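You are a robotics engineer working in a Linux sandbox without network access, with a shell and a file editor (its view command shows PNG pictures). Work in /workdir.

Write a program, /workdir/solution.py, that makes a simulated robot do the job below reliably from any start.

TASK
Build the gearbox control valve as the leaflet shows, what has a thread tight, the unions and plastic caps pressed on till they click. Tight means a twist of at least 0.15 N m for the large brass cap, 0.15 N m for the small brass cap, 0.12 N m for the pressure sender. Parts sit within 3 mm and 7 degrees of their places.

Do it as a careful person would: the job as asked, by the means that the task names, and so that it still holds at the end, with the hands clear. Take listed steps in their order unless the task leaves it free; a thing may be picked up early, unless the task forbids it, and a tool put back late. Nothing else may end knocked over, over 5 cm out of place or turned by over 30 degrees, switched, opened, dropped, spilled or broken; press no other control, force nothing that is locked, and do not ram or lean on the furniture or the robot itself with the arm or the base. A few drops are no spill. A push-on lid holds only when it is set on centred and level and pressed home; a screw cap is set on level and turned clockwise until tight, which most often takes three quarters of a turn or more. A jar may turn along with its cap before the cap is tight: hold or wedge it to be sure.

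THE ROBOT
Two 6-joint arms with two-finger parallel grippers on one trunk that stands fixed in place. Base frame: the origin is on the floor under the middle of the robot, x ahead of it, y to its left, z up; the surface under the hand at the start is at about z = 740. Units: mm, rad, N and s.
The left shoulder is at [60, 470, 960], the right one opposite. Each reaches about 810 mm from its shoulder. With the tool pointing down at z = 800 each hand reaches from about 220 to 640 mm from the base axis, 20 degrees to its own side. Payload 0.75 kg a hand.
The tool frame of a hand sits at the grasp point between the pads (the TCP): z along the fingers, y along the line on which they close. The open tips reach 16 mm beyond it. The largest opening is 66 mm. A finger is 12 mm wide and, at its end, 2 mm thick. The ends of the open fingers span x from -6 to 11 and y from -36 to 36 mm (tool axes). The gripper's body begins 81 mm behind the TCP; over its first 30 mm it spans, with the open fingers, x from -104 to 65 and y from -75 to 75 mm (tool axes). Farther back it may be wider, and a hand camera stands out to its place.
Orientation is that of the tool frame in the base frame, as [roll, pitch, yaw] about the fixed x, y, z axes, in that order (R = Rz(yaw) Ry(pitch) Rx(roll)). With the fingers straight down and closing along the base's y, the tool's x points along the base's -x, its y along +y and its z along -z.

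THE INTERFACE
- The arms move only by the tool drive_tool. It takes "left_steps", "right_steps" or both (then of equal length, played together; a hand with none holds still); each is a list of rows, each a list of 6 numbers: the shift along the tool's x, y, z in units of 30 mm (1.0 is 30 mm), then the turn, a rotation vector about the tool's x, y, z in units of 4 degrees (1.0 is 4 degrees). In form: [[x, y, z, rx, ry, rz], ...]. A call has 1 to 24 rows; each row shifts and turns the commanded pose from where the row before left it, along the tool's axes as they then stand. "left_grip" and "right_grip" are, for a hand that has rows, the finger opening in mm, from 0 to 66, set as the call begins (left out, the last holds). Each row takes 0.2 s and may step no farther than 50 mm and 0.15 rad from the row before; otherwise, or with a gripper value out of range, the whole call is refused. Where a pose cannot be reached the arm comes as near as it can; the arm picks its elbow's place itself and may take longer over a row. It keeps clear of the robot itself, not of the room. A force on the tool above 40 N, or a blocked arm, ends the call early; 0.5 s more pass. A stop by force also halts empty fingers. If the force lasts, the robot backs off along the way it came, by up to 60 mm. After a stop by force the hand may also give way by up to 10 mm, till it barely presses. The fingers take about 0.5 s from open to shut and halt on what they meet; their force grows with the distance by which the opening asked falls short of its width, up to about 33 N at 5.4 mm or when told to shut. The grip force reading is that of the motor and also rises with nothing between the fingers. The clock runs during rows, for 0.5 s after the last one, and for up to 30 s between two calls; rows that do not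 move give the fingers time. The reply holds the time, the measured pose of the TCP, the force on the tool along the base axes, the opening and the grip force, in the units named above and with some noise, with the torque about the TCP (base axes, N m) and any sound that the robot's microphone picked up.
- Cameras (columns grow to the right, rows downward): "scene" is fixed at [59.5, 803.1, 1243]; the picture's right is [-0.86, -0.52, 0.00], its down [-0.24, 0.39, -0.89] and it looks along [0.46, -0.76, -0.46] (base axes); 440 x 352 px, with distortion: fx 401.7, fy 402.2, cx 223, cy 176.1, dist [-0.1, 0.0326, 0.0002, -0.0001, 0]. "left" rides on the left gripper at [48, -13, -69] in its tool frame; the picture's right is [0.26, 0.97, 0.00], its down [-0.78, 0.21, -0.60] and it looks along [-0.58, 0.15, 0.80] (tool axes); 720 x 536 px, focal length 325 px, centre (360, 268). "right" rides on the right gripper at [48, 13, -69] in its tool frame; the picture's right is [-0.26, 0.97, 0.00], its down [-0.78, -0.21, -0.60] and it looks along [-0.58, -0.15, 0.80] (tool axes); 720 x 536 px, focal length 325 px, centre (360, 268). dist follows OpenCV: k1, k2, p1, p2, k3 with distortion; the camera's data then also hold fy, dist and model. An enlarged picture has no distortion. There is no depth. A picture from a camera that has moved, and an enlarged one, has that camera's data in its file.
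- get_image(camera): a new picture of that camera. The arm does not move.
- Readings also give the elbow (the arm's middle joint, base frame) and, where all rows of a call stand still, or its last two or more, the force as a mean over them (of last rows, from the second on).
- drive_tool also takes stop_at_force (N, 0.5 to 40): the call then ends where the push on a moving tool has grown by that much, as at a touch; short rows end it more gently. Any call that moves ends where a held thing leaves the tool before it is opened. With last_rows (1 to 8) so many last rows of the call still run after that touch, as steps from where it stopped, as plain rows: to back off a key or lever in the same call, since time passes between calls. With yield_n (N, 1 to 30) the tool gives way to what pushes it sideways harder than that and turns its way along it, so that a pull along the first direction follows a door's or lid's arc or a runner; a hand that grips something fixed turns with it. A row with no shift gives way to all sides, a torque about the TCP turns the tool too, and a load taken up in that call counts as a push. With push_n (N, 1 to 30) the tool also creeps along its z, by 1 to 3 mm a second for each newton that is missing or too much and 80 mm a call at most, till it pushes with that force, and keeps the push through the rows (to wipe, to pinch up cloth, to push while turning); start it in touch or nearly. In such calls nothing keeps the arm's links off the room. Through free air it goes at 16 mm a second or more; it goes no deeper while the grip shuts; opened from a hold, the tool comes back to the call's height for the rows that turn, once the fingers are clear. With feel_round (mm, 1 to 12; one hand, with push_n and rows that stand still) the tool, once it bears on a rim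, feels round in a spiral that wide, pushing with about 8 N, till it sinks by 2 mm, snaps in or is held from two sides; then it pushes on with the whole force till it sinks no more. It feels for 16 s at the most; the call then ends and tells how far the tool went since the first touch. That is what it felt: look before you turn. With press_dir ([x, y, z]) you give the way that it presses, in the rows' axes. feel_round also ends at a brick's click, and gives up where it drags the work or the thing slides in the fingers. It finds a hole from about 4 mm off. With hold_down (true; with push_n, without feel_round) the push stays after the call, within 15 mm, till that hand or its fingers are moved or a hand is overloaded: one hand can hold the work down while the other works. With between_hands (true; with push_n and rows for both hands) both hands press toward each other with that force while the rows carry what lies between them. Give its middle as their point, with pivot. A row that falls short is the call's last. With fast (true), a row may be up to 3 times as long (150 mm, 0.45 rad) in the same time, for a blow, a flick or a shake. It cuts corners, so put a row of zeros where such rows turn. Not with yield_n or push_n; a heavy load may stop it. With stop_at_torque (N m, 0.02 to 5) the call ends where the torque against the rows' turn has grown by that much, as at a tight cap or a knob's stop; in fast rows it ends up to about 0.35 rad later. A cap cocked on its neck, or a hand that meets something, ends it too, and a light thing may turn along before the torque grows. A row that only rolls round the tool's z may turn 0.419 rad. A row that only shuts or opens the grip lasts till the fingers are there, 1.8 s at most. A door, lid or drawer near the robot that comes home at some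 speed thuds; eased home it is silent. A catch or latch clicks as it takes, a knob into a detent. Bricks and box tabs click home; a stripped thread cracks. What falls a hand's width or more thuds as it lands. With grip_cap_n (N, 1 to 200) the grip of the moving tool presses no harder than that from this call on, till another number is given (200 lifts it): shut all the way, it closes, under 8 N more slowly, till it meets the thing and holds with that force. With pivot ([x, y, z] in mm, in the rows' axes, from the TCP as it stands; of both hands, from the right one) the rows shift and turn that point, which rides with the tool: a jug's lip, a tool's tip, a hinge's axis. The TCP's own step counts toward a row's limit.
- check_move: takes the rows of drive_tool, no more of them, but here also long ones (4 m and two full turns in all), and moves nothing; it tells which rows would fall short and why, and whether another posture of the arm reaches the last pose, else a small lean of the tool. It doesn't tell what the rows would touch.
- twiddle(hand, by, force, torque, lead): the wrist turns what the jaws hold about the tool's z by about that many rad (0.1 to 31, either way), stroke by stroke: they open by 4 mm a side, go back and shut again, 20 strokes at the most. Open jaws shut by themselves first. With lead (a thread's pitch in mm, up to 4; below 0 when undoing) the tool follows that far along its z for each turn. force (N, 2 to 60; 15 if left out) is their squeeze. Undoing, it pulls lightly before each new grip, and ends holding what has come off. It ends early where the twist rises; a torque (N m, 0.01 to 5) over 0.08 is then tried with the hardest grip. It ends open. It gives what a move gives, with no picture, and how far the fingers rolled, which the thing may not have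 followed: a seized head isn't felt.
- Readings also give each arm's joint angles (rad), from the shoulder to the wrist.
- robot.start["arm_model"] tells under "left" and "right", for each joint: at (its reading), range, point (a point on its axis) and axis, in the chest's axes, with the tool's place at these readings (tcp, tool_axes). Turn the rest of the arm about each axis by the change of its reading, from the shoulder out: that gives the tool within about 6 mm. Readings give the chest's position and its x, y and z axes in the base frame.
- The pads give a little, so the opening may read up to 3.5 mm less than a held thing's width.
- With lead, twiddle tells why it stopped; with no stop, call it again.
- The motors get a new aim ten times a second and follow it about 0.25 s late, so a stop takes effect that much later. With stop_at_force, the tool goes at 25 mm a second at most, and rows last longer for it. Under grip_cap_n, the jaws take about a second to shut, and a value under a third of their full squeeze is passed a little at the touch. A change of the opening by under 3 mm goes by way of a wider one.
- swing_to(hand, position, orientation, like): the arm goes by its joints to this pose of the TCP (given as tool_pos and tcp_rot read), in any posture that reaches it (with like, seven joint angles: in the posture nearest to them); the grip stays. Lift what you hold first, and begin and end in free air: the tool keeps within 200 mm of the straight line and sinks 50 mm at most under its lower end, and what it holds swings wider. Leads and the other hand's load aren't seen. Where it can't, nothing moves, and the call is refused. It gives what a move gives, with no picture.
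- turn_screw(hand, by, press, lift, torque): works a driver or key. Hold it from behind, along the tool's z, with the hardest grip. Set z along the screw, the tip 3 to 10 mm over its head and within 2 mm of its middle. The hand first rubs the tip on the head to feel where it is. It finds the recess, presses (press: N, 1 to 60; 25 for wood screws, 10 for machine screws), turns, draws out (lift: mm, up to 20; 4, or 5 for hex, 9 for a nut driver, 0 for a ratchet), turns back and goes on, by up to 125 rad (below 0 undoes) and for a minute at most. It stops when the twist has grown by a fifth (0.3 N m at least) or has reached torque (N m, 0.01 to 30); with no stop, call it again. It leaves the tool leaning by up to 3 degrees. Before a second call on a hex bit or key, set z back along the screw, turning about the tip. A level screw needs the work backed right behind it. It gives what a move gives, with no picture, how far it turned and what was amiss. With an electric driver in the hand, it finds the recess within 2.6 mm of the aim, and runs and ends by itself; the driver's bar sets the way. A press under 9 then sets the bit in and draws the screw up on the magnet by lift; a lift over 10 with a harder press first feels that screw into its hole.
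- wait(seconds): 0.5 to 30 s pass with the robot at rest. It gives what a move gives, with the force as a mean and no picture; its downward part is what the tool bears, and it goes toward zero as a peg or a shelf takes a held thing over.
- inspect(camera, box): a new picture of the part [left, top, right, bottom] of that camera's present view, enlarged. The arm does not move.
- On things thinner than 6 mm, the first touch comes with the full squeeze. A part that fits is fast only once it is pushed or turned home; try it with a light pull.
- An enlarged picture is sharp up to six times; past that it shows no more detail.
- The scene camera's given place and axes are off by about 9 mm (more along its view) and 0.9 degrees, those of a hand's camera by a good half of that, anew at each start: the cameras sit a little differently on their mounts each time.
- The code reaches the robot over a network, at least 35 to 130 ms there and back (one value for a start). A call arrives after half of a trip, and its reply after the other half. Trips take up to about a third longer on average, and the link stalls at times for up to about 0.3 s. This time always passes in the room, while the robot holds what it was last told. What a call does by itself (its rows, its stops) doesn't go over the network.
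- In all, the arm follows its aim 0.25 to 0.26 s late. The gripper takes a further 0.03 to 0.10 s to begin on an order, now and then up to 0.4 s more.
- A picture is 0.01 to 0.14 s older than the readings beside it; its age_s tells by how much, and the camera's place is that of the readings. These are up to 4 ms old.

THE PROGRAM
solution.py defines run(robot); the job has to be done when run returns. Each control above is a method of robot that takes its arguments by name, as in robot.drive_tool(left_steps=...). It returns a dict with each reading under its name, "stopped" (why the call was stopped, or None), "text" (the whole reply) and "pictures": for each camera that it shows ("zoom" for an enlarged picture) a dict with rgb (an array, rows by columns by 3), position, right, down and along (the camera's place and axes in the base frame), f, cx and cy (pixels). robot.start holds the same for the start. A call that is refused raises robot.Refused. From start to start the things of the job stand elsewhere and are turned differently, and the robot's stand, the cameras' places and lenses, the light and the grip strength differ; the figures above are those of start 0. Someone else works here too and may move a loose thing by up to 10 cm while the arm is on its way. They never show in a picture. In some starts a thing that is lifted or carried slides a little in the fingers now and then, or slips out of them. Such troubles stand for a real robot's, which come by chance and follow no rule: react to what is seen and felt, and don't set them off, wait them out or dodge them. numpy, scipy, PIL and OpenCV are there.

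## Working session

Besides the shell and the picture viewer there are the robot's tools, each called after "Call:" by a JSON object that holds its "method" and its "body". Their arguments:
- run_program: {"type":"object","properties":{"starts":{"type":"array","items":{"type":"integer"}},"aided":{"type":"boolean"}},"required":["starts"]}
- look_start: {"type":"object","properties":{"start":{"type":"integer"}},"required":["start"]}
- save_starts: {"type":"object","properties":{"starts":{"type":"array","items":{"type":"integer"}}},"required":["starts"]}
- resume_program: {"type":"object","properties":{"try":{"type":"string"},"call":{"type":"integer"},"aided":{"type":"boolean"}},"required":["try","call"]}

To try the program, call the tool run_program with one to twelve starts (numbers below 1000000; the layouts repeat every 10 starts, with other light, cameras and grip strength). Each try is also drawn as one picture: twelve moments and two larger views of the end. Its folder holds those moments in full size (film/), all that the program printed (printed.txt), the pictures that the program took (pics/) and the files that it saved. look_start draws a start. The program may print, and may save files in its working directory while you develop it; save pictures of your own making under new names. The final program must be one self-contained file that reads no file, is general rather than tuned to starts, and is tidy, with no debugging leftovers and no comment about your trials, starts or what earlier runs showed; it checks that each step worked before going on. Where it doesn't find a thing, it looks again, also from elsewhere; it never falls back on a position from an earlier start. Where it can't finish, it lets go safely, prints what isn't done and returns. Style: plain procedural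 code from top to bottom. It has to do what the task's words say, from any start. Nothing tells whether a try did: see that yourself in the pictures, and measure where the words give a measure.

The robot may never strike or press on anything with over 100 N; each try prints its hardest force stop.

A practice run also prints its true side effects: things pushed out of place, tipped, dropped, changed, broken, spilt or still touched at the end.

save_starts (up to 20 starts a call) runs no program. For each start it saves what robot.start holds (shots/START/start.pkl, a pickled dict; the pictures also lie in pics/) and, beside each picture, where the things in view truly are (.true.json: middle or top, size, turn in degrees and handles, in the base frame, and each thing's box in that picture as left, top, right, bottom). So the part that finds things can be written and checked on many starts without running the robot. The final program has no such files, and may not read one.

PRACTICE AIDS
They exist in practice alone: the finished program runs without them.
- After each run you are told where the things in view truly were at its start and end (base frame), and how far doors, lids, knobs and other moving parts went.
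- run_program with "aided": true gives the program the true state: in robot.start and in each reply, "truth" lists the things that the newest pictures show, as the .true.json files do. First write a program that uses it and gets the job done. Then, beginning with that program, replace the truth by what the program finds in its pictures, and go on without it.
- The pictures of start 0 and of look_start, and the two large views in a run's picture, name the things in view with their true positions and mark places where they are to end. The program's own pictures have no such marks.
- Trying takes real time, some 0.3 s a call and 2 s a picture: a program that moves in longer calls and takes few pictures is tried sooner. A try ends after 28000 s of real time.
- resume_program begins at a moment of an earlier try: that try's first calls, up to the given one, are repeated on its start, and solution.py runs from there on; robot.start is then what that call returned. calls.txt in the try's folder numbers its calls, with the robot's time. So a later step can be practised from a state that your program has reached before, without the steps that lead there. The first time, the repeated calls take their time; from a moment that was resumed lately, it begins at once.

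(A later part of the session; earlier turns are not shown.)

```bash
cd /workdir && wc -l src/*.py dev/*.py && cat build.sh && cat src/10_arm.py
```

```text
   320 src/10_arm.py
   364 src/20_see.py
    71 src/30_survey.py
    81 src/40_parts.py
   135 src/50_handle.py
    11 dev/an1.py
    23 dev/an10.py
    17 dev/an2.py
    15 dev/an3.py
    38 dev/an4.py
     9 dev/an5.py
    20 dev/an6.py
    18 dev/an7.py
    30 dev/an8.py
    12 dev/an9.py
    57 dev/ba1.py
    38 dev/ba2.py
    18 dev/data.py
    64 dev/devlib.py
    25 dev/e1.py
    14 dev/e10.py
    21 dev/e11.py
    11 dev/e2.py
    35 dev/e3.py
    20 dev/e4.py
    22 dev/e5.py
    16 dev/e6.py
    55 dev/e7.py
    23 dev/e8.py
    50 dev/e9.py
    54 dev/edge.py
    16 dev/fing1.py
    63 dev/fing2.py
    20 dev/fk.py
    27 dev/kin.py
    52 dev/lib0.py
    24 dev/off.py
    17 dev/prof1.py
    11 dev/prof2.py
    20 dev/reach.py
    14 dev/rect.py
    27 dev/t1.py
  1978 total
#!/bin/bash
# build.sh [experiment]   (lines ending in #DEV are dropped from the final program)
cd /workdir
if [ -z "$1" ]; then cat src/*.py | grep -v '#DEV$' > solution.py; else cat src/[1-8]*.py dev/devlib.py dev/$1.py > solution.py; fi
python3 -m py_compile solution.py && wc -l solution.py
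"""Builds the gearbox control valve.

Units are mm, rad and N, except where a name says degrees. Poses are (position, rotation matrix) in the
base frame. The joint readings are off by some degrees, so both arms first calibrate themselves on the
valve block, the two boards and their own fingertips; all later poses are true ones.
"""
import cv2
import numpy as np
from scipy.optimize import least_squares
from scipy.spatial.transform import Rotation

HANDS = ("left", "right")
UP = np.array([0.0, 0.0, 1.0])
TABLE_Z = 740.0


class Trouble(Exception):
    """A step did not work."""


# ---------------------------------------------------------------- arm geometry

SHOULDER = {"left": np.array([60.0, 470.0, 960.0]), "right": np.array([60.0, -470.0, 960.0])}
UPPER_ARM, FOREARM, HAND_LENGTH = np.array([59.55, 0.0, 300.0]), 300.0, 199.8
JOINT_SIGN = {"left": np.array([-1, 1, 1, -1, 1, -1]), "right": np.ones(6)}
JOINT_STIFFNESS = np.array([43, 265, 227, 10.4, 37, 10.4])  # N m per rad
FULL_REACH = 592.0
ARM = {}


def rot_z(angle):
    c, s = np.cos(angle), np.sin(angle)
    return np.array([[c, -s, 0], [s, c, 0], [0, 0, 1.0]])


def rot_y(angle):
    c, s = np.cos(angle), np.sin(angle)
    return np.array([[c, 0, s], [0, 1.0, 0], [-s, 0, c]])


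def rot(vector):
    return cv2.Rodrigues(np.asarray(vector, float))[0]


def rot_vector(R):
    return Rotation.from_matrix(R).as_rotvec()


def raised(pose, height):
    return pose[0] + height * UP, pose[1]


def leaning(yaw, lean):
    """Fingers down, but leaning so that they point away along yaw (both in degrees)."""
    return rot_z(np.radians(yaw)) @ rot_y(-np.radians(lean)) @ np.diag([-1.0, 1.0, -1.0])


def bearing(hand, point):
    """Direction from the shoulder to a point, in degrees."""
    return np.degrees(np.arctan2(point[1] - SHOULDER[hand][1], point[0] - SHOULDER[hand][0]))


def forward(hand, q):
    upper = rot_z(q[0]) @ rot_y(q[1])
    fore = upper @ rot_y(q[2])
    R = fore @ rot_z(q[3]) @ rot_y(q[4]) @ rot_z(q[5])
    return SHOULDER[hand] + upper @ UPPER_ARM + fore[:, 2] * FOREARM + R[:, 2] * HAND_LENGTH, R


def jacobian(hand, q):
    upper = rot_z(q[0]) @ rot_y(q[1])
    fore = upper @ rot_y(q[2])
    rolled = fore @ rot_z(q[3])
    along = (rolled @ rot_y(q[4]))[:, 2]
    wrist = along * HAND_LENGTH
    elbow = wrist + fore[:, 2] * FOREARM
    shoulder = elbow + upper @ UPPER_ARM
    axes = np.array([UP, upper[:, 1], upper[:, 1], fore[:, 2], rolled[:, 1], along])
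    return np.vstack([np.cross(axes, [shoulder, shoulder, elbow, wrist, wrist, wrist]).T, axes.T])


def stretch(hand, p, R):
    """Distance from the shoulder to the wrist."""
    return np.linalg.norm(p - R[:, 2] * HAND_LENGTH - SHOULDER[hand])


def inverse(hand, p, R):
    wrist = p - R[:, 2] * HAND_LENGTH - SHOULDER[hand]
    upper, kink = np.linalg.norm(UPPER_ARM), np.arctan2(UPPER_ARM[0], UPPER_ARM[2])
    bend = np.arccos(np.clip((wrist @ wrist - upper**2 - FOREARM**2) / (2 * upper * FOREARM), -1, 0.993))
    base = np.arctan2(wrist[1], wrist[0])
    lift = np.arctan2(np.hypot(wrist[0], wrist[1]), wrist[2]) - kink
    lift -= np.arctan2(FOREARM * np.sin(bend), upper + FOREARM * np.cos(bend))
    M = (rot_z(base) @ rot_y(lift + bend + kink)).T @ R
    return np.array([base, lift, bend + kink, np.arctan2(M[1, 2], M[0, 2]), np.arccos(np.clip(M[2, 2], -1, 1)),
                     np.arctan2(M[2, 1], -M[2, 0])])


def gravity_load(q):
    """Rough torque of the arm's own weight on each joint, in N m."""
    upper, fore = q[1] + 0.196, q[1] + q[2]
    outward = np.sin(fore) * np.cos(q[4]) + np.cos(fore) * np.sin(q[4]) * np.cos(q[3])
    pitch = np.cos(fore) * np.sin(q[4]) + np.sin(fore) * np.cos(q[4]) * np.cos(q[3])
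    elbow = 3.7 * np.sin(fore) + 0.8 * outward
    return np.array([0, 6.0 * np.sin(upper) + elbow, elbow, -0.8 * np.sin(fore) * np.sin(q[4]) * np.sin(q[3]), 0.8 * pitch, 0])


def true_joints(q, errors):
    """errors: 6 joint offsets, 6 sags per N m, then the camera mount's turn and shift."""
    return q + errors[:6] + errors[6:12] * gravity_load(q)


def true_pose(hand, q=None):
    return forward(hand, true_joints(ARM[hand]["q"] if q is None else q, ARM[hand]["errors"]))


def joints_for(hand, p, R):
    """The joint readings at which the tool truly has this pose."""
    wanted = q = inverse(hand, p, R)
    for _ in range(3):
        q = q + wanted - true_joints(q, ARM[hand]["errors"])
    return q


def refined_joints(hand, q, pose, trust):
    """Joint angles near q that agree with a read pose, which has more digits."""
    p, R = forward(hand, q)
    weight = np.array([16, 16, 16, 1500, 1500, 1500])
    miss = np.r_[pose[0] - p, rot_vector(pose[1] @ R.T)] * weight
    A = np.vstack([jacobian(hand, q) * weight[:, None], np.eye(6) * trust])
    return q + np.linalg.lstsq(A, np.r_[miss, np.zeros(6)], rcond=None)[0]


def note_readings(reply):
    for hand in HANDS:
        q = np.array(reply[hand + "_joint angles"])[[0, 1, 3, 4, 5, 6]] * JOINT_SIGN[hand]
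        pose = np.array(reply[hand + "_tool_pos"]), Rotation.from_euler("xyz", reply[hand + "_tcp_rot"]).as_matrix()
        ARM[hand].update(q=refined_joints(hand, q, pose, 2500), width=reply[hand + "_width"])


def awkwardness(hand, p, R):
    """Above 0 where the arm is overstretched or its wrist nearly straight or twisted far round."""
    q = inverse(hand, p, R)
    return max((stretch(hand, p, R) - FULL_REACH) / 50, 0.33 - q[4], abs(q[3]) - 2.0, abs(q[5]) - 2.7)


# ---------------------------------------------------------------- moving

def begin_arms(start):
    for hand in HANDS:
        p, R = forward(hand, np.array(start["arm_model"][hand]["at"])[[0, 1, 3, 4, 5, 6]] * JOINT_SIGN[hand])
        picture = start["pictures"][hand]
        ARM[hand] = {"errors": np.zeros(18), "command": (p, R), "heading": np.zeros(6),
                     "mount": (R.T @ (picture["position"] - p), R.T @ camera_axes(picture))}
    note_readings(start)


def joint_lag(q, heading):
    """Friction keeps each joint behind its command, by an amount that depends on the way it is going."""
    load = gravity_load(q)[1]
    lag = -heading * np.array([2.5, 0, 5.5, 1.5, 2.5, 2.5])
    lag[1] = np.interp(heading[1], [-1, 1], [4.2 * load - 2, 1.5 * load - 19])
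    return lag / 1000


def drive(robot, hand, rows, grip=None, **options):
    if grip is not None:
        options[hand + "_grip"] = float(np.clip(grip, 0, 66))
    for first in range(0, len(rows), 24):
        reply = robot.drive_tool(**{hand + "_steps": rows[first:first + 24]}, **options)
        note_readings(reply)
        if reply["stopped"]:
            break
    if reply["stopped"]:
        ARM[hand]["command"] = forward(hand, ARM[hand]["q"])
    ARM[hand]["force"], ARM[hand]["torque"] = np.array(reply[hand + "_wrist_force"]), np.array(reply[hand + "_wrist_torque"])
    return reply


def send(robot, hand, commands, rest=1, **options):
    """Drives through a list of commanded poses."""
    p, R = ARM[hand]["command"]
    rows = []
    for p_next, R_next in commands:
        turn = rot_vector(R.T @ R_next)
        parts = int(max(np.linalg.norm(p_next - p) / 48, np.linalg.norm(turn) / 0.14)) + 1
        shift = (p_next - p) / parts
        for _ in range(parts):
            rows.append((R.T @ shift / 30).tolist() + (np.degrees(turn) / parts / 4).tolist())
            R = R @ rot(turn / parts)
        p = p_next
    ARM[hand]["command"] = p, R
    return drive(robot, hand, rows + [[0.0] * 6] * rest, **options)


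def point_jacobian(hand, q, point):
    q = true_joints(q, ARM[hand]["errors"])
    J = jacobian(hand, q)
    J[:3] += np.cross(J[3:].T, forward(hand, q)[1] @ point).T
    return J


def follow(robot, hand, path, press=None, **options):
    """Moves through a list of joint readings. press is (point of the tool, downward force) for a move in contact.
    In free air, what is missed at the end corrects the next move."""
    arm = ARM[hand]
    last, commands = arm["q"].copy(), []
    for q in path:
        moves = np.abs(q - last) > np.array([0.5, 1.5, 2, 3, 3, 3]) / 1000
        arm["heading"] = np.where(moves, np.sign(q - last), arm["heading"])
        last[moves] = q[moves]
        beyond = 0 if press is None else -press[1] * point_jacobian(hand, q, press[0])[2] / 1000 / JOINT_STIFFNESS
        commands.append(forward(hand, q - joint_lag(q, arm["heading"]) + beyond))
    reply = send(robot, hand, commands, **options)
    if press is None:
        if reply["stopped"]:
            raise Trouble(f"the {hand} arm was stopped: {reply['stopped']}")
        (p, R), (p_meant, R_meant) = forward(hand, arm["q"]), forward(hand, path[-1])
        arm["command"] = arm["command"][0] + 0.7 * (p - p_meant), rot(0.6 * rot_vector(R @ R_meant.T)) @ arm["command"][1]
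    return reply


def line(hand, start, end, step=20.0):
    turn = rot_vector(start[1].T @ end[1])
    count = int(max(np.linalg.norm(end[0] - start[0]) / step, np.linalg.norm(turn) / 0.09)) + 1
    return [joints_for(hand, start[0] + (end[0] - start[0]) * k / count, start[1] @ rot(turn * k / count)) for k in range(1, count + 1)]


def move(robot, hand, pose, step=20.0, **options):
    """A straight line to a true pose."""
    return follow(robot, hand, line(hand, true_pose(hand), pose, step), **options)


def travel(robot, hand, pose, height=0.0, **options):
    """A long way to a true pose: up to a height, across by turning the joints evenly, and down."""
    start = true_pose(hand)
    first, last = [(np.r_[p[:2], max(p[2], height)], R) for p, R in (start, pose)]
    path = line(hand, start, first) if first[0][2] > start[0][2] + 3 else [ARM[hand]["q"]]
    q_first, q_last = path[-1], joints_for(hand, *last)
    count = int(max(np.linalg.norm(last[0] - first[0]) / 36, np.abs(q_last - q_first).max() / 0.11)) + 2
    for share in np.linspace(0, 1, count + 1)[1:]:
        p, R = true_pose(hand, q_first + (q_last - q_first) * share)
        path.append(joints_for(hand, np.r_[p[:2], max(p[2], min(first[0][2], last[0][2]))], R))
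    if last[0][2] > pose[0][2]:
        path += line(hand, last, pose)
    return follow(robot, hand, path, **options)


def place_of(hand, point):
    p, R = true_pose(hand)
    return p + R @ point


def arm_axes(hand, point):
    """Columns: away from the shoulder, across the arm, up."""
    return rot_z(np.radians(bearing(hand, point)))


def steer(robot, hand, point, goal, step, slope=0.0):
    """One step of a point of the tool up or down, toward a line that rises from a goal and leans outward by slope.
    The step is a pure shift, since every small turn of the tool upsets its place by a millimetre."""
    arm, axes = ARM[hand], arm_axes(hand, goal)
    out, across, height = axes.T @ (place_of(hand, point) - goal)
    sideways = -0.6 * across
    if abs(across) > 0.4 and np.sign(sideways) != arm["heading"][0]:
        arm["heading"][0] = np.sign(sideways)
        sideways += 1.4 * np.sign(sideways)
    outward = slope * step - (0.5 if slope else 0.15) * (out - slope * height)
    p, R = arm["command"]
    rows = 1 + int(abs(step) / 3)
    send(robot, hand, [(p + axes @ [outward, sideways, step] * k / rows, R) for k in range(1, rows + 1)], rest=0)


def lower(robot, hand, point, goal, step=2.2, slope=0.0):
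    """Lets a point of the tool down to a goal in small steps. False if it comes to bear on something first."""
    for _ in range(int((place_of(hand, point)[2] - goal[2]) / step) + 6):
        height = place_of(hand, point)[2] - goal[2]
        if height < 0.7:
            return True
        steer(robot, hand, point, goal, -min(step, height + 0.3), slope)
        say('   lower', arm_axes(hand, goal).T @ (place_of(hand, point) - goal), ARM[hand]['force'][2]) #DEV
        if ARM[hand]["force"][2] > 4:
            break
    return False


def lift(robot, hand, point, height):
    """Draws a point of the tool straight up in small steps. False if it is held back."""
    start = place_of(hand, point)
    ARM[hand]["heading"] = np.array([0, -1.0, 0, 0, 0, 0])
    follow(robot, hand, [joints_for(hand, *raised(true_pose(hand), 3))], press=(point, 0), rest=0)
    for _ in range(int(height / 4) + 6):
        say('   lift', arm_axes(hand, start).T @ (place_of(hand, point) - start), ARM[hand]['force'][2]) #DEV
        if place_of(hand, point)[2] > start[2] + height:
            return True
        if ARM[hand]["force"][2] < -12:
            break
        steer(robot, hand, point, start, 4.0)
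    return False


def bear(robot, hand, point, force):
    """Stays where it is and presses down with a point of the tool."""
    ARM[hand]["heading"] = np.array([0, np.sign(force), 0, 0, 0, 0])
    return follow(robot, hand, [ARM[hand]["q"]], press=(point, force), rest=1)


def sink(robot, hand, point, depth, force):
    """Presses a point of the tool down, with no more than a force, till it is as low as depth. False if it bears before."""
    push, resting = 1.0, 0
    for _ in range(25):
        height = place_of(hand, point)[2] - depth
        if height < 0.7 or resting == 2:
            break
        bear(robot, hand, point, push)
        felt, fallen = ARM[hand]["force"][2] - 2, height + depth - place_of(hand, point)[2]
        say('   sink %.1f push %.1f felt %.1f' % (height - fallen, push, felt), place_of(hand, point)[:2], lags(hand)) #DEV
        resting = resting + 1 if fallen < 0.3 and felt > force - 1 else 0
        push += np.clip(0.8 * (force - felt), -4, 1.5 + force / 6) if fallen < 1 else 0.4 * (min(3, height - fallen) - fallen)
    return height < 0.7
```

```bash
cd /workdir && cat src/20_see.py
```

```text
# ---------------------------------------------------------------- fitting edge models to pictures
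# An edge model is (points, tangents, polarity). Polarity +1 means that the picture is brighter to the
# right of the tangent, -1 darker, 0 either.

def camera_axes(picture):
    u, _, v = np.linalg.svd(np.array([picture["right"], picture["down"], picture["along"]]).T)
    return u @ v


def camera_mount(hand, errors=None):
    errors = ARM[hand]["errors"] if errors is None else errors
    p, R = ARM[hand]["mount"]
    return p + errors[15:18], rot(errors[12:15]) @ R


def camera_pose(view, errors=None):
    errors = ARM[view["hand"]]["errors"] if errors is None else errors
    return compose(forward(view["hand"], true_joints(view["q"], errors)), camera_mount(view["hand"], errors))


def compose(outer, inner):
    return outer[0] + outer[1] @ inner[0], outer[1] @ inner[1]


def relative(frame, pose):
    return frame[1].T @ (pose[0] - frame[0]), frame[1].T @ pose[1]


def make_view(hand, picture):
    mount_p, mount_R = ARM[hand]["mount"]
    R = camera_axes(picture) @ mount_R.T
    rgb = picture["rgb"].astype(np.float32)
    return {"hand": hand, "q": refined_joints(hand, ARM[hand]["q"], (picture["position"] - R @ mount_p, R), 200), "width": ARM[hand]["width"],
            "f": picture["f"], "centre": np.array([picture["cx"], picture["cy"]]) - 0.5, "rgb": rgb,
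            "smooth": cv2.GaussianBlur(rgb, (0, 0), 0.8)}


def look(robot, hand):
    view = make_view(hand, robot.get_image(camera=hand)["pictures"][hand])
    view["hidden"] = finger_mask(view)
    return view


def project(view, pose, points):
    """Pixels and depths of a thing's points; pose is the thing's pose in the camera's frame."""
    seen = points @ pose[1].T + pose[0]
    depth = np.maximum(seen[:, 2], 1.0)
    return seen[:, :2] / depth[:, None] * view["f"] + view["centre"], depth


def segment(a, b, count, polarity=0):
    a, b = np.array(a, float), np.array(b, float)
    points = a + np.outer((np.arange(count) + 0.5) / count, b - a)
    return points, np.tile((b - a) / np.linalg.norm(b - a), (count, 1)), np.full(count, polarity)


def circle(centre, radius, count, polarity=0):
    a = np.arange(count) * 2 * np.pi / count
    return centre + radius * np.c_[np.cos(a), np.sin(a), 0 * a], np.c_[-np.sin(a), np.cos(a), 0 * a], np.full(count, polarity)


def joined(edges):
    return tuple(np.concatenate(column) for column in zip(*edges))


def some(edges, keep):
    return tuple(column[keep] for column in edges)


def outline(view, pose, edges):
    """The edges that fall in the free part of the picture, with their pixels and normals there."""
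    pixels, depth = project(view, pose, edges[0])
    height, width = view["rgb"].shape[:2]
    keep = (depth > 15) & (pixels > 4).all(1) & (pixels < [width - 5, height - 5]).all(1)
    if "hidden" in view:
        keep[keep] = ~view["hidden"][pixels[keep, 1].astype(int), pixels[keep, 0].astype(int)]
    edges, pixels = some(edges, keep), pixels[keep]
    tangent = project(view, pose, edges[0] + 0.1 * edges[1])[0] - pixels
    tangent /= np.linalg.norm(tangent, axis=1)[:, None] + 1e-12
    return edges, pixels, np.c_[-tangent[:, 1], tangent[:, 0]]


def sample(image, pixels):
    pixels = pixels.astype(np.float32)
    return cv2.remap(image, pixels[..., 0], pixels[..., 1], cv2.INTER_LINEAR, borderMode=cv2.BORDER_REPLICATE)


def nearest_edges(view, pixels, normals, polarity, reach):
    """Distance along each normal to the best edge within reach, and that edge's strength."""
    steps = np.arange(-reach - 1, reach + 1.01, 0.5)
    line = pixels[:, None] + normals[:, None] * steps[None, :, None]
    aside = np.c_[-normals[:, 1], normals[:, 0]][:, None]
    profile = sum(sample(view["smooth"], line + aside * k) for k in (-1, 0, 1)) / 3
    slope, steps = profile[:, 2:] - profile[:, :-2], steps[1:-1]
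    strength = np.where(polarity[:, None] == 0, np.sqrt((slope**2).mean(2) + 3 * slope.var(2)), slope.mean(2) * polarity[:, None])
    middle = strength[:, 1:-1]
    peak = (middle >= strength[:, 2:]) & (middle > strength[:, :-2])
    merit = peak * np.sqrt(np.maximum(middle, 0)) * np.exp(-0.5 * (steps[1:-1] / (0.8 * reach))**2)
    best, row = merit.argmax(1) + 1, np.arange(len(pixels))
    a, b, c = strength[row, best - 1], strength[row, best], strength[row, best + 1]
    return steps[best] + np.clip(0.25 * (a - c) / np.minimum(a - 2 * b + c, -1e-6), -0.5, 0.5), b * (merit.max(1) > 0)


def nudged(pose, change):
    """A pose shifted and turned in its own axes."""
    return pose[0] + pose[1] @ change[:3], pose[1] @ rot(change[3:])


def difference(pose, other):
    p, R = relative(pose, other)
    return np.r_[p, rot_vector(R)]


def fit_edges(shots, pose, doubt, reaches, expected=None):
    """Fits a thing's pose. shots are (view, camera pose, edge model as a function of the camera's place in the
    thing's frame); doubt is how far the six pose values may lie from the expected ones, in the thing's axes.
    Returns the pose, the share and the number of edge points that agree, and their information matrix."""
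    expected = pose if expected is None else expected
    stiffness = np.diag(1 / np.array(doubt, float)**2)
    share, count, information = 0.0, 0, np.zeros((6, 6))
    for reach in reaches:
        matches, total = [], 0
        for view, camera, model in shots:
            edges, pixels, normals = outline(view, relative(camera, pose), model(relative(pose, camera)[0]))
            total += len(pixels)
            if len(pixels):
                distance, strength = nearest_edges(view, pixels, normals, edges[2], reach)
                good = strength > 2.0
                matches.append((view, camera, edges[0][good], (pixels + normals * distance[:, None])[good], normals[good]))
        if sum(len(match[2]) for match in matches) < 8:
            return pose, 0.0, 0, np.zeros((6, 6))
        for _ in range(4):
            misses, slopes = [], []
            for view, camera, points, found, normals in matches:
                p, R = relative(camera, pose)
                pixels, depth = project(view, (p, R), points)
                pull = np.c_[normals * view["f"], -((pixels - view["centre"]) * normals).sum(1)] / depth[:, None] @ R
                misses.append(((found - pixels) * normals).sum(1))
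                slopes.append(np.c_[pull, np.cross(points, pull)])
            miss, slope = np.concatenate(misses), np.vstack(slopes)
            weight = 1 / (1 + (miss / max(0.4, reach / 4))**2) / max(1.0, reach / 3)**2
            information = slope.T @ (slope * weight[:, None])
            pull = slope.T @ (miss * weight) + stiffness @ difference(pose, expected)
            pose = nudged(pose, np.linalg.solve(information + stiffness, pull))
        count = int((np.abs(miss) < 0.9).sum())
        share = count / total
    return pose, share, count, information


def edge_scores(view, pose, edges, shifts):
    """How well the edges match the picture for each shift of the thing (in its own axes), from 0 to 1."""
    if "slopes" not in view:
        light = cv2.GaussianBlur(np.sqrt(view["rgb"] + 4), (0, 0), 1.3)
        across, down = cv2.Sobel(light, -1, 1, 0), cv2.Sobel(light, -1, 0, 1)
        view["slopes"] = np.dstack([(across**2).sum(2), (down**2).sum(2), (across * down).sum(2), 1 - view["hidden"]]).astype(np.float32)
    pixels = project(view, pose, edges[0])[0]
    tangent = project(view, pose, edges[0] + 0.1 * edges[1])[0] - pixels
    u, v = (tangent / (np.linalg.norm(tangent, axis=1)[:, None] + 1e-12)).T
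    pixels = project(view, pose, (edges[0] + shifts[:, None]).reshape(-1, 3))[0].reshape(len(shifts), -1, 2)
    xx, yy, xy, free = sample(view["slopes"], np.clip(pixels, -9, 9999)).transpose(2, 0, 1)
    free = free * ((pixels > 2) & (pixels < np.array(view["rgb"].shape[1::-1]) - 3)).all(2)
    crosswise, lengthwise = xx * v**2 + yy * u**2 - 2 * xy * u * v, xx * u**2 + yy * v**2 + 2 * xy * u * v
    match = np.maximum(crosswise - 4 * lengthwise, 0) / (crosswise + lengthwise + 1.5)
    return (match * free).sum(1) / (free.sum(1) + 0.15 * len(u))


def best_shifts(scores, shifts, apart, count):
    chosen = []
    for _ in range(count):
        chosen.append(shifts[scores.argmax()])
        scores = np.where(np.linalg.norm(shifts - chosen[-1], axis=1) < apart, -1, scores)
    return chosen


# ---------------------------------------------------------------- the fingers as the camera sees them

def finger_edges(width, eye):
    edges = []
    for side in (-1, 1):
        near, far, back, outer, outer_end = [
            (x, side * (width / 2 + y), z)
            for x, y, z in ((8.55, -0.04, 16), (-1.6, -0.04, 16), (-18.96, 4.84, -32.85), (8.14, 1.91, 16), (15.05, 16.88, -17.85))]
        edges.append(segment(outer, outer_end, 25, -side))
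        if width / 2 - side * eye[1] > 6:
            edges += [segment(far, back, 25, side), some(segment(near, far, 10, side), slice(1, -1))]
    return joined(edges)


def finger_mask(view):
    """The pixels that the fingers cover, and a little more."""
    mask = np.zeros(view["rgb"].shape[:2], np.uint8)
    tool = relative(camera_mount(view["hand"]), (np.zeros(3), np.eye(3)))
    tip = [(8.55, 0, 16), (-1.6, 0, 16), (8.14, 1.9, 16), (-30, 8, -64), (21, 30, -48), (20, 4, -40)]
    knuckle = [(20, 1, -40), (27, 3, -48), (27, 40, -48), (22, 60, -60), (25, 1, -66), (-30, 8, -64), (-30, 60, -64)]
    for side in (-1, 1):
        for corners in (tip, knuckle):
            points = np.array([(x, side * (view["width"] / 2 + y), z) for x, y, z in corners])
            pixels = np.clip(project(view, tool, points)[0], -20000, 20000)
            cv2.fillConvexPoly(mask, cv2.convexHull(pixels.astype(np.int32)), 1)
    margin = 2 * int(3 * view["f"] / 325) + 1
    return cv2.dilate(mask, np.ones((margin, margin), np.uint8)) > 0


def fit_fingers(views):
    """The tool's pose in the camera's frame, from pictures of the fingers at different openings."""
    nominal = relative(ARM[views[0]["hand"]]["mount"], (np.zeros(3), np.eye(3)))
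    shifts = np.mgrid[-16:17:2, -14:15:1, -16:17:2].reshape(3, -1).T
    score = np.zeros(len(shifts))
    for view in views:
        light = cv2.GaussianBlur(np.log(view["rgb"].mean(2) + 10), (0, 0), 2.5)
        gradient = np.dstack([cv2.Sobel(light, -1, 1, 0), cv2.Sobel(light, -1, 0, 1)])
        edges, _, normals = outline(view, nominal, finger_edges(view["width"], ARM[view["hand"]]["mount"][0]))
        pixels = project(view, nominal, (edges[0] + shifts[:, None]).reshape(-1, 3))[0].reshape(len(shifts), -1, 2)
        score += (sample(gradient, pixels) * normals * edges[2][:, None]).sum((1, 2))
    origin = (np.zeros(3), np.eye(3))
    shots = [(view, origin, lambda eye, width=view["width"]: finger_edges(width, eye)) for view in views]
    guess = nudged(nominal, np.r_[shifts[score.argmax()], 0, 0, 0])
    return fit_edges(shots, guess, [8, 8, 8, 0.01, 0.01, 0.01], (10, 6, 3, 2), nominal)


# ---------------------------------------------------------------- the block and the boards
# Their frames lie on their top faces, with x along the block's front to its right end and y to the rear.

BLOCK_HEIGHT, BOARD_HEIGHT = 56.0, 18.0
PORTS = {  # x, y, height of the rim, radius of the bore
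    "spool": (-70, -12, 0, 11.2), "in": (0, -25, 0, 8.75), "out": (52, -25, 0, 6.15), "sender": (76, 22, 0, 7.15),
    "large": (-26, 22, 8, 10.2), "small": (28, 23, 8, 7.2)}
BOARD_SIZE = {"left board": (100.0, 100.0), "right board": (100.0, 100.0)}
FIXTURE_HEIGHT = {"block": BLOCK_HEIGHT, "left board": BOARD_HEIGHT, "right board": BOARD_HEIGHT}
FIXTURES = {}  # x, y, z, yaw of each
SIGHTINGS = []
FILLED = set()


def fixture_pose(name, values=None):
    values = FIXTURES[name] if values is None else values
    return values[:3], rot_z(values[3])


def block_edges(eye):
    edges = [circle(np.array([x, y, z]), radius, 28, 1) for port, (x, y, z, radius) in PORTS.items() if port not in FILLED]
    edges += [segment((-50, -45, 0), (90, -45, 0), 30), segment((95, -40, 0), (95, 40, 0), 20),
              segment((90, 45, 0), (-90, 45, 0), 36), segment((-95, 40, 0), (-95, -20, 0), 16)]
    if eye[1] < -65:
        label = [(-23.9, -45, -31.5), (76, -45, -31.5), (76, -45, -11.85), (-23.9, -45, -11.85)]
        edges += [segment(label[k], label[(k + 1) % 4], 5 if k % 2 else 14, 1) for k in range(4)]
    return joined(edges)


def board_edges(name, eye):
    x, y = BOARD_SIZE[name]
    corners = [(-x, -y, 0), (x, -y, 0), (x, y, 0), (-x, y, 0)]
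    return joined([some(segment(corners[k], corners[(k + 1) % 4], 50), slice(3, -3)) for k in range(4)])


def fixture_model(name):
    return block_edges if name == "block" else lambda eye: board_edges(name, eye)


def from_above(view, image, height, corner, size, cell):
    """A picture resampled on a level grid (rows along x), and where that is in plain view."""
    x, y = np.meshgrid(corner[0] + cell * np.arange(size[0]), corner[1] + cell * np.arange(size[1]), indexing="ij")
    world = relative(camera_pose(view), (np.zeros(3), np.eye(3)))
    pixels, depth = project(view, world, np.c_[x.ravel(), y.ravel(), np.full(x.size, height)])
    pixels = np.clip(pixels, -50, 2000).reshape(*x.shape, 2)
    seen = (depth.reshape(x.shape) > 20) & (pixels > 2).all(2) & (pixels < np.array(image.shape[1::-1]) - 3).all(2)
    return sample(image, pixels), seen & (sample(view["hidden"].astype(np.float32), pixels) < 0.5)


def tint(view):
    """Logarithms of red and blue against green, relative to the table's colour."""
    light = np.log(view["smooth"] + 4) - np.log(ARM[view["hand"]]["table colour"] + 4)
    return light[..., 0] - light[..., 1], light[..., 2] - light[..., 1]


def fixture_guesses(view, name):
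    """The likeliest places of a board (a wooden square) or of the block (six dark holes) in a picture."""
    cell, half = 2.0, 66
    corner, size = (250, -550 if name == "right board" else -200), (260, 420)
    height = TABLE_Z + FIXTURE_HEIGHT[name]
    red, blue = tint(view)
    if name == "block":
        light = np.log(view["rgb"].mean(2) + 4)
        top, seen = from_above(view, light, height, corner, size, cell)
        grey = from_above(view, ((red > 0.08) & (red < 0.45) & (blue > -0.1)).astype(np.float32), height, corner, size, cell)[0]
        pits = cv2.morphologyEx(cv2.GaussianBlur(top, (0, 0), 1.2), cv2.MORPH_BLACKHAT, np.ones((15, 15), np.uint8))
        evidence = cv2.dilate(np.minimum(cv2.GaussianBlur(pits, (0, 0), 1.5), 0.6) * seen, np.ones((3, 3), np.uint8))
        evidence *= cv2.blur(grey, (15, 15))
    else:
        wood, seen = from_above(view, ((red > 0.3) & (red < 0.85) & (blue < -0.1)).astype(np.float32), height, corner, size, cell)
        evidence = (2 * wood - 1) * seen
    x, y = np.mgrid[-half:half + 1, -half:half + 1] * cell
    guesses = []
    for yaw in np.radians(np.arange(-150, -29, 4) if name == "block" else np.arange(-134, -45, 4)):
        along, across = np.cos(yaw) * x + np.sin(yaw) * y, np.cos(yaw) * y - np.sin(yaw) * x
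        for scale in (0.92, 1.0, 1.08):
            if name == "block":
                shape = sum(np.hypot(along - scale * px, across - scale * py) < 3 for px, py, _, _ in PORTS.values())
                shape = shape / shape.sum() - 1.0 * (inside := (np.abs(along) < 90) & (np.abs(across) < 40)) / inside.sum()
            else:
                out = np.maximum(np.abs(along) - scale * BOARD_SIZE[name][0], np.abs(across) - scale * BOARD_SIZE[name][1])
                shape = 1.0 * (out < 0) - 2.0 * ((out > 0) & (out < 16))
            score = cv2.filter2D(evidence.astype(np.float32), -1, shape.astype(np.float32), borderType=cv2.BORDER_CONSTANT)
            if name != "block":
                side = corner[1] + cell * np.arange(size[1]) > 100
                score[:, side != (name == "left board")] = -1e9
            i, j = np.unravel_index(score.argmax(), score.shape)
            eye = camera_pose(view)[0]
            place = eye + (np.array([corner[0] + cell * i, corner[1] + cell * j, height]) - eye) / scale
            guesses.append((score[i, j], (place, rot_z(yaw))))
    return [pose for _, pose in sorted(guesses, key=lambda guess: -guess[0])[:8]]


def sight_fixture(view, name, loose=False):
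    """Fits the block or a board in a picture and keeps the result for the calibration. True if it was found."""
    camera = camera_pose(view)
    shots = [(view, camera, fixture_model(name))]
    if loose or name not in FIXTURES:
        fits = [fit_edges(shots, guess, [20, 20, 20, 0.1, 0.1, 0.1], (14, 10, 6, 3, 2)) for guess in fixture_guesses(view, name)]
    else:
        fits = [fit_edges(shots, fixture_pose(name), [4, 4, 4, 0.03, 0.03, 0.03], reaches) for reaches in ((10, 6, 3, 2), (4, 2, 2))]
    pose, share, count, information = max(fits, key=lambda fit: fit[2])
    if share < 0.6 or count < (110 if name == "block" else 80):
        return False
    if name not in FIXTURES:
        FIXTURES[name] = np.r_[pose[0][:2], TABLE_Z + FIXTURE_HEIGHT[name], np.arctan2(pose[1][1, 0], pose[1][0, 0])]
    SIGHTINGS.append({"hand": view["hand"], "q": view["q"], "name": name, "pose": relative(camera, pose),
                      "weight": weight_of(information, [0.15, 0.15, 0.15, 0.002, 0.002, 0.001])})
    return True


def weight_of(information, floor):
    """The matrix that turns a pose difference into residuals, trusting no value to less than its floor."""
    covariance = np.linalg.inv(information + 1e-6 * np.eye(6)) + np.diag(np.square(floor))
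    return np.linalg.cholesky(np.linalg.inv(covariance)).T


def calibrate():
    """Solves for the errors of both arms and the places of the fixtures from all sightings so far."""
    names = list(FIXTURES)
    usual = np.r_[np.zeros(6), 0, 0, 0.0003, 0.0045, 0.002, 0, np.zeros(6)]
    spread = np.r_[0.03, 0.02, 0.02, 0.06, 0.03, 0.06, 1e-5, 0.0003, 0.0006, 0.003, 0.003, 1e-5, [0.008] * 3, [8] * 3]

    def residuals(x):
        errors = dict(zip(HANDS, x[:36].reshape(2, 18)))
        places = dict(zip(names, x[36:].reshape(-1, 4)))
        out = [(errors[hand] - usual) / spread for hand in HANDS]
        out += [[(places[name][2] - TABLE_Z - FIXTURE_HEIGHT[name]) / 0.3] for name in names]
        for hand in HANDS:
            tool, weight = ARM[hand]["fingers"]
            out.append(weight @ difference(tool, relative(camera_mount(hand, errors[hand]), (np.zeros(3), np.eye(3)))))
        for seen in SIGHTINGS:
            predicted = relative(camera_pose(seen, errors[seen["hand"]]), fixture_pose(seen["name"], places[seen["name"]]))
            miss = seen["weight"] @ difference(seen["pose"], predicted)
            out.append(miss / (1 + miss @ miss / 25)**0.25)
        return np.concatenate(out)

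    x = np.concatenate([ARM[hand]["errors"] for hand in HANDS] + [FIXTURES[name] for name in names])
    x = least_squares(residuals, x, x_scale="jac", max_nfev=12).x
    for k, hand in enumerate(HANDS):
        ARM[hand]["errors"] = x[18 * k:18 * k + 18]
    FIXTURES.update(zip(names, x[36:].reshape(-1, 4)))
```

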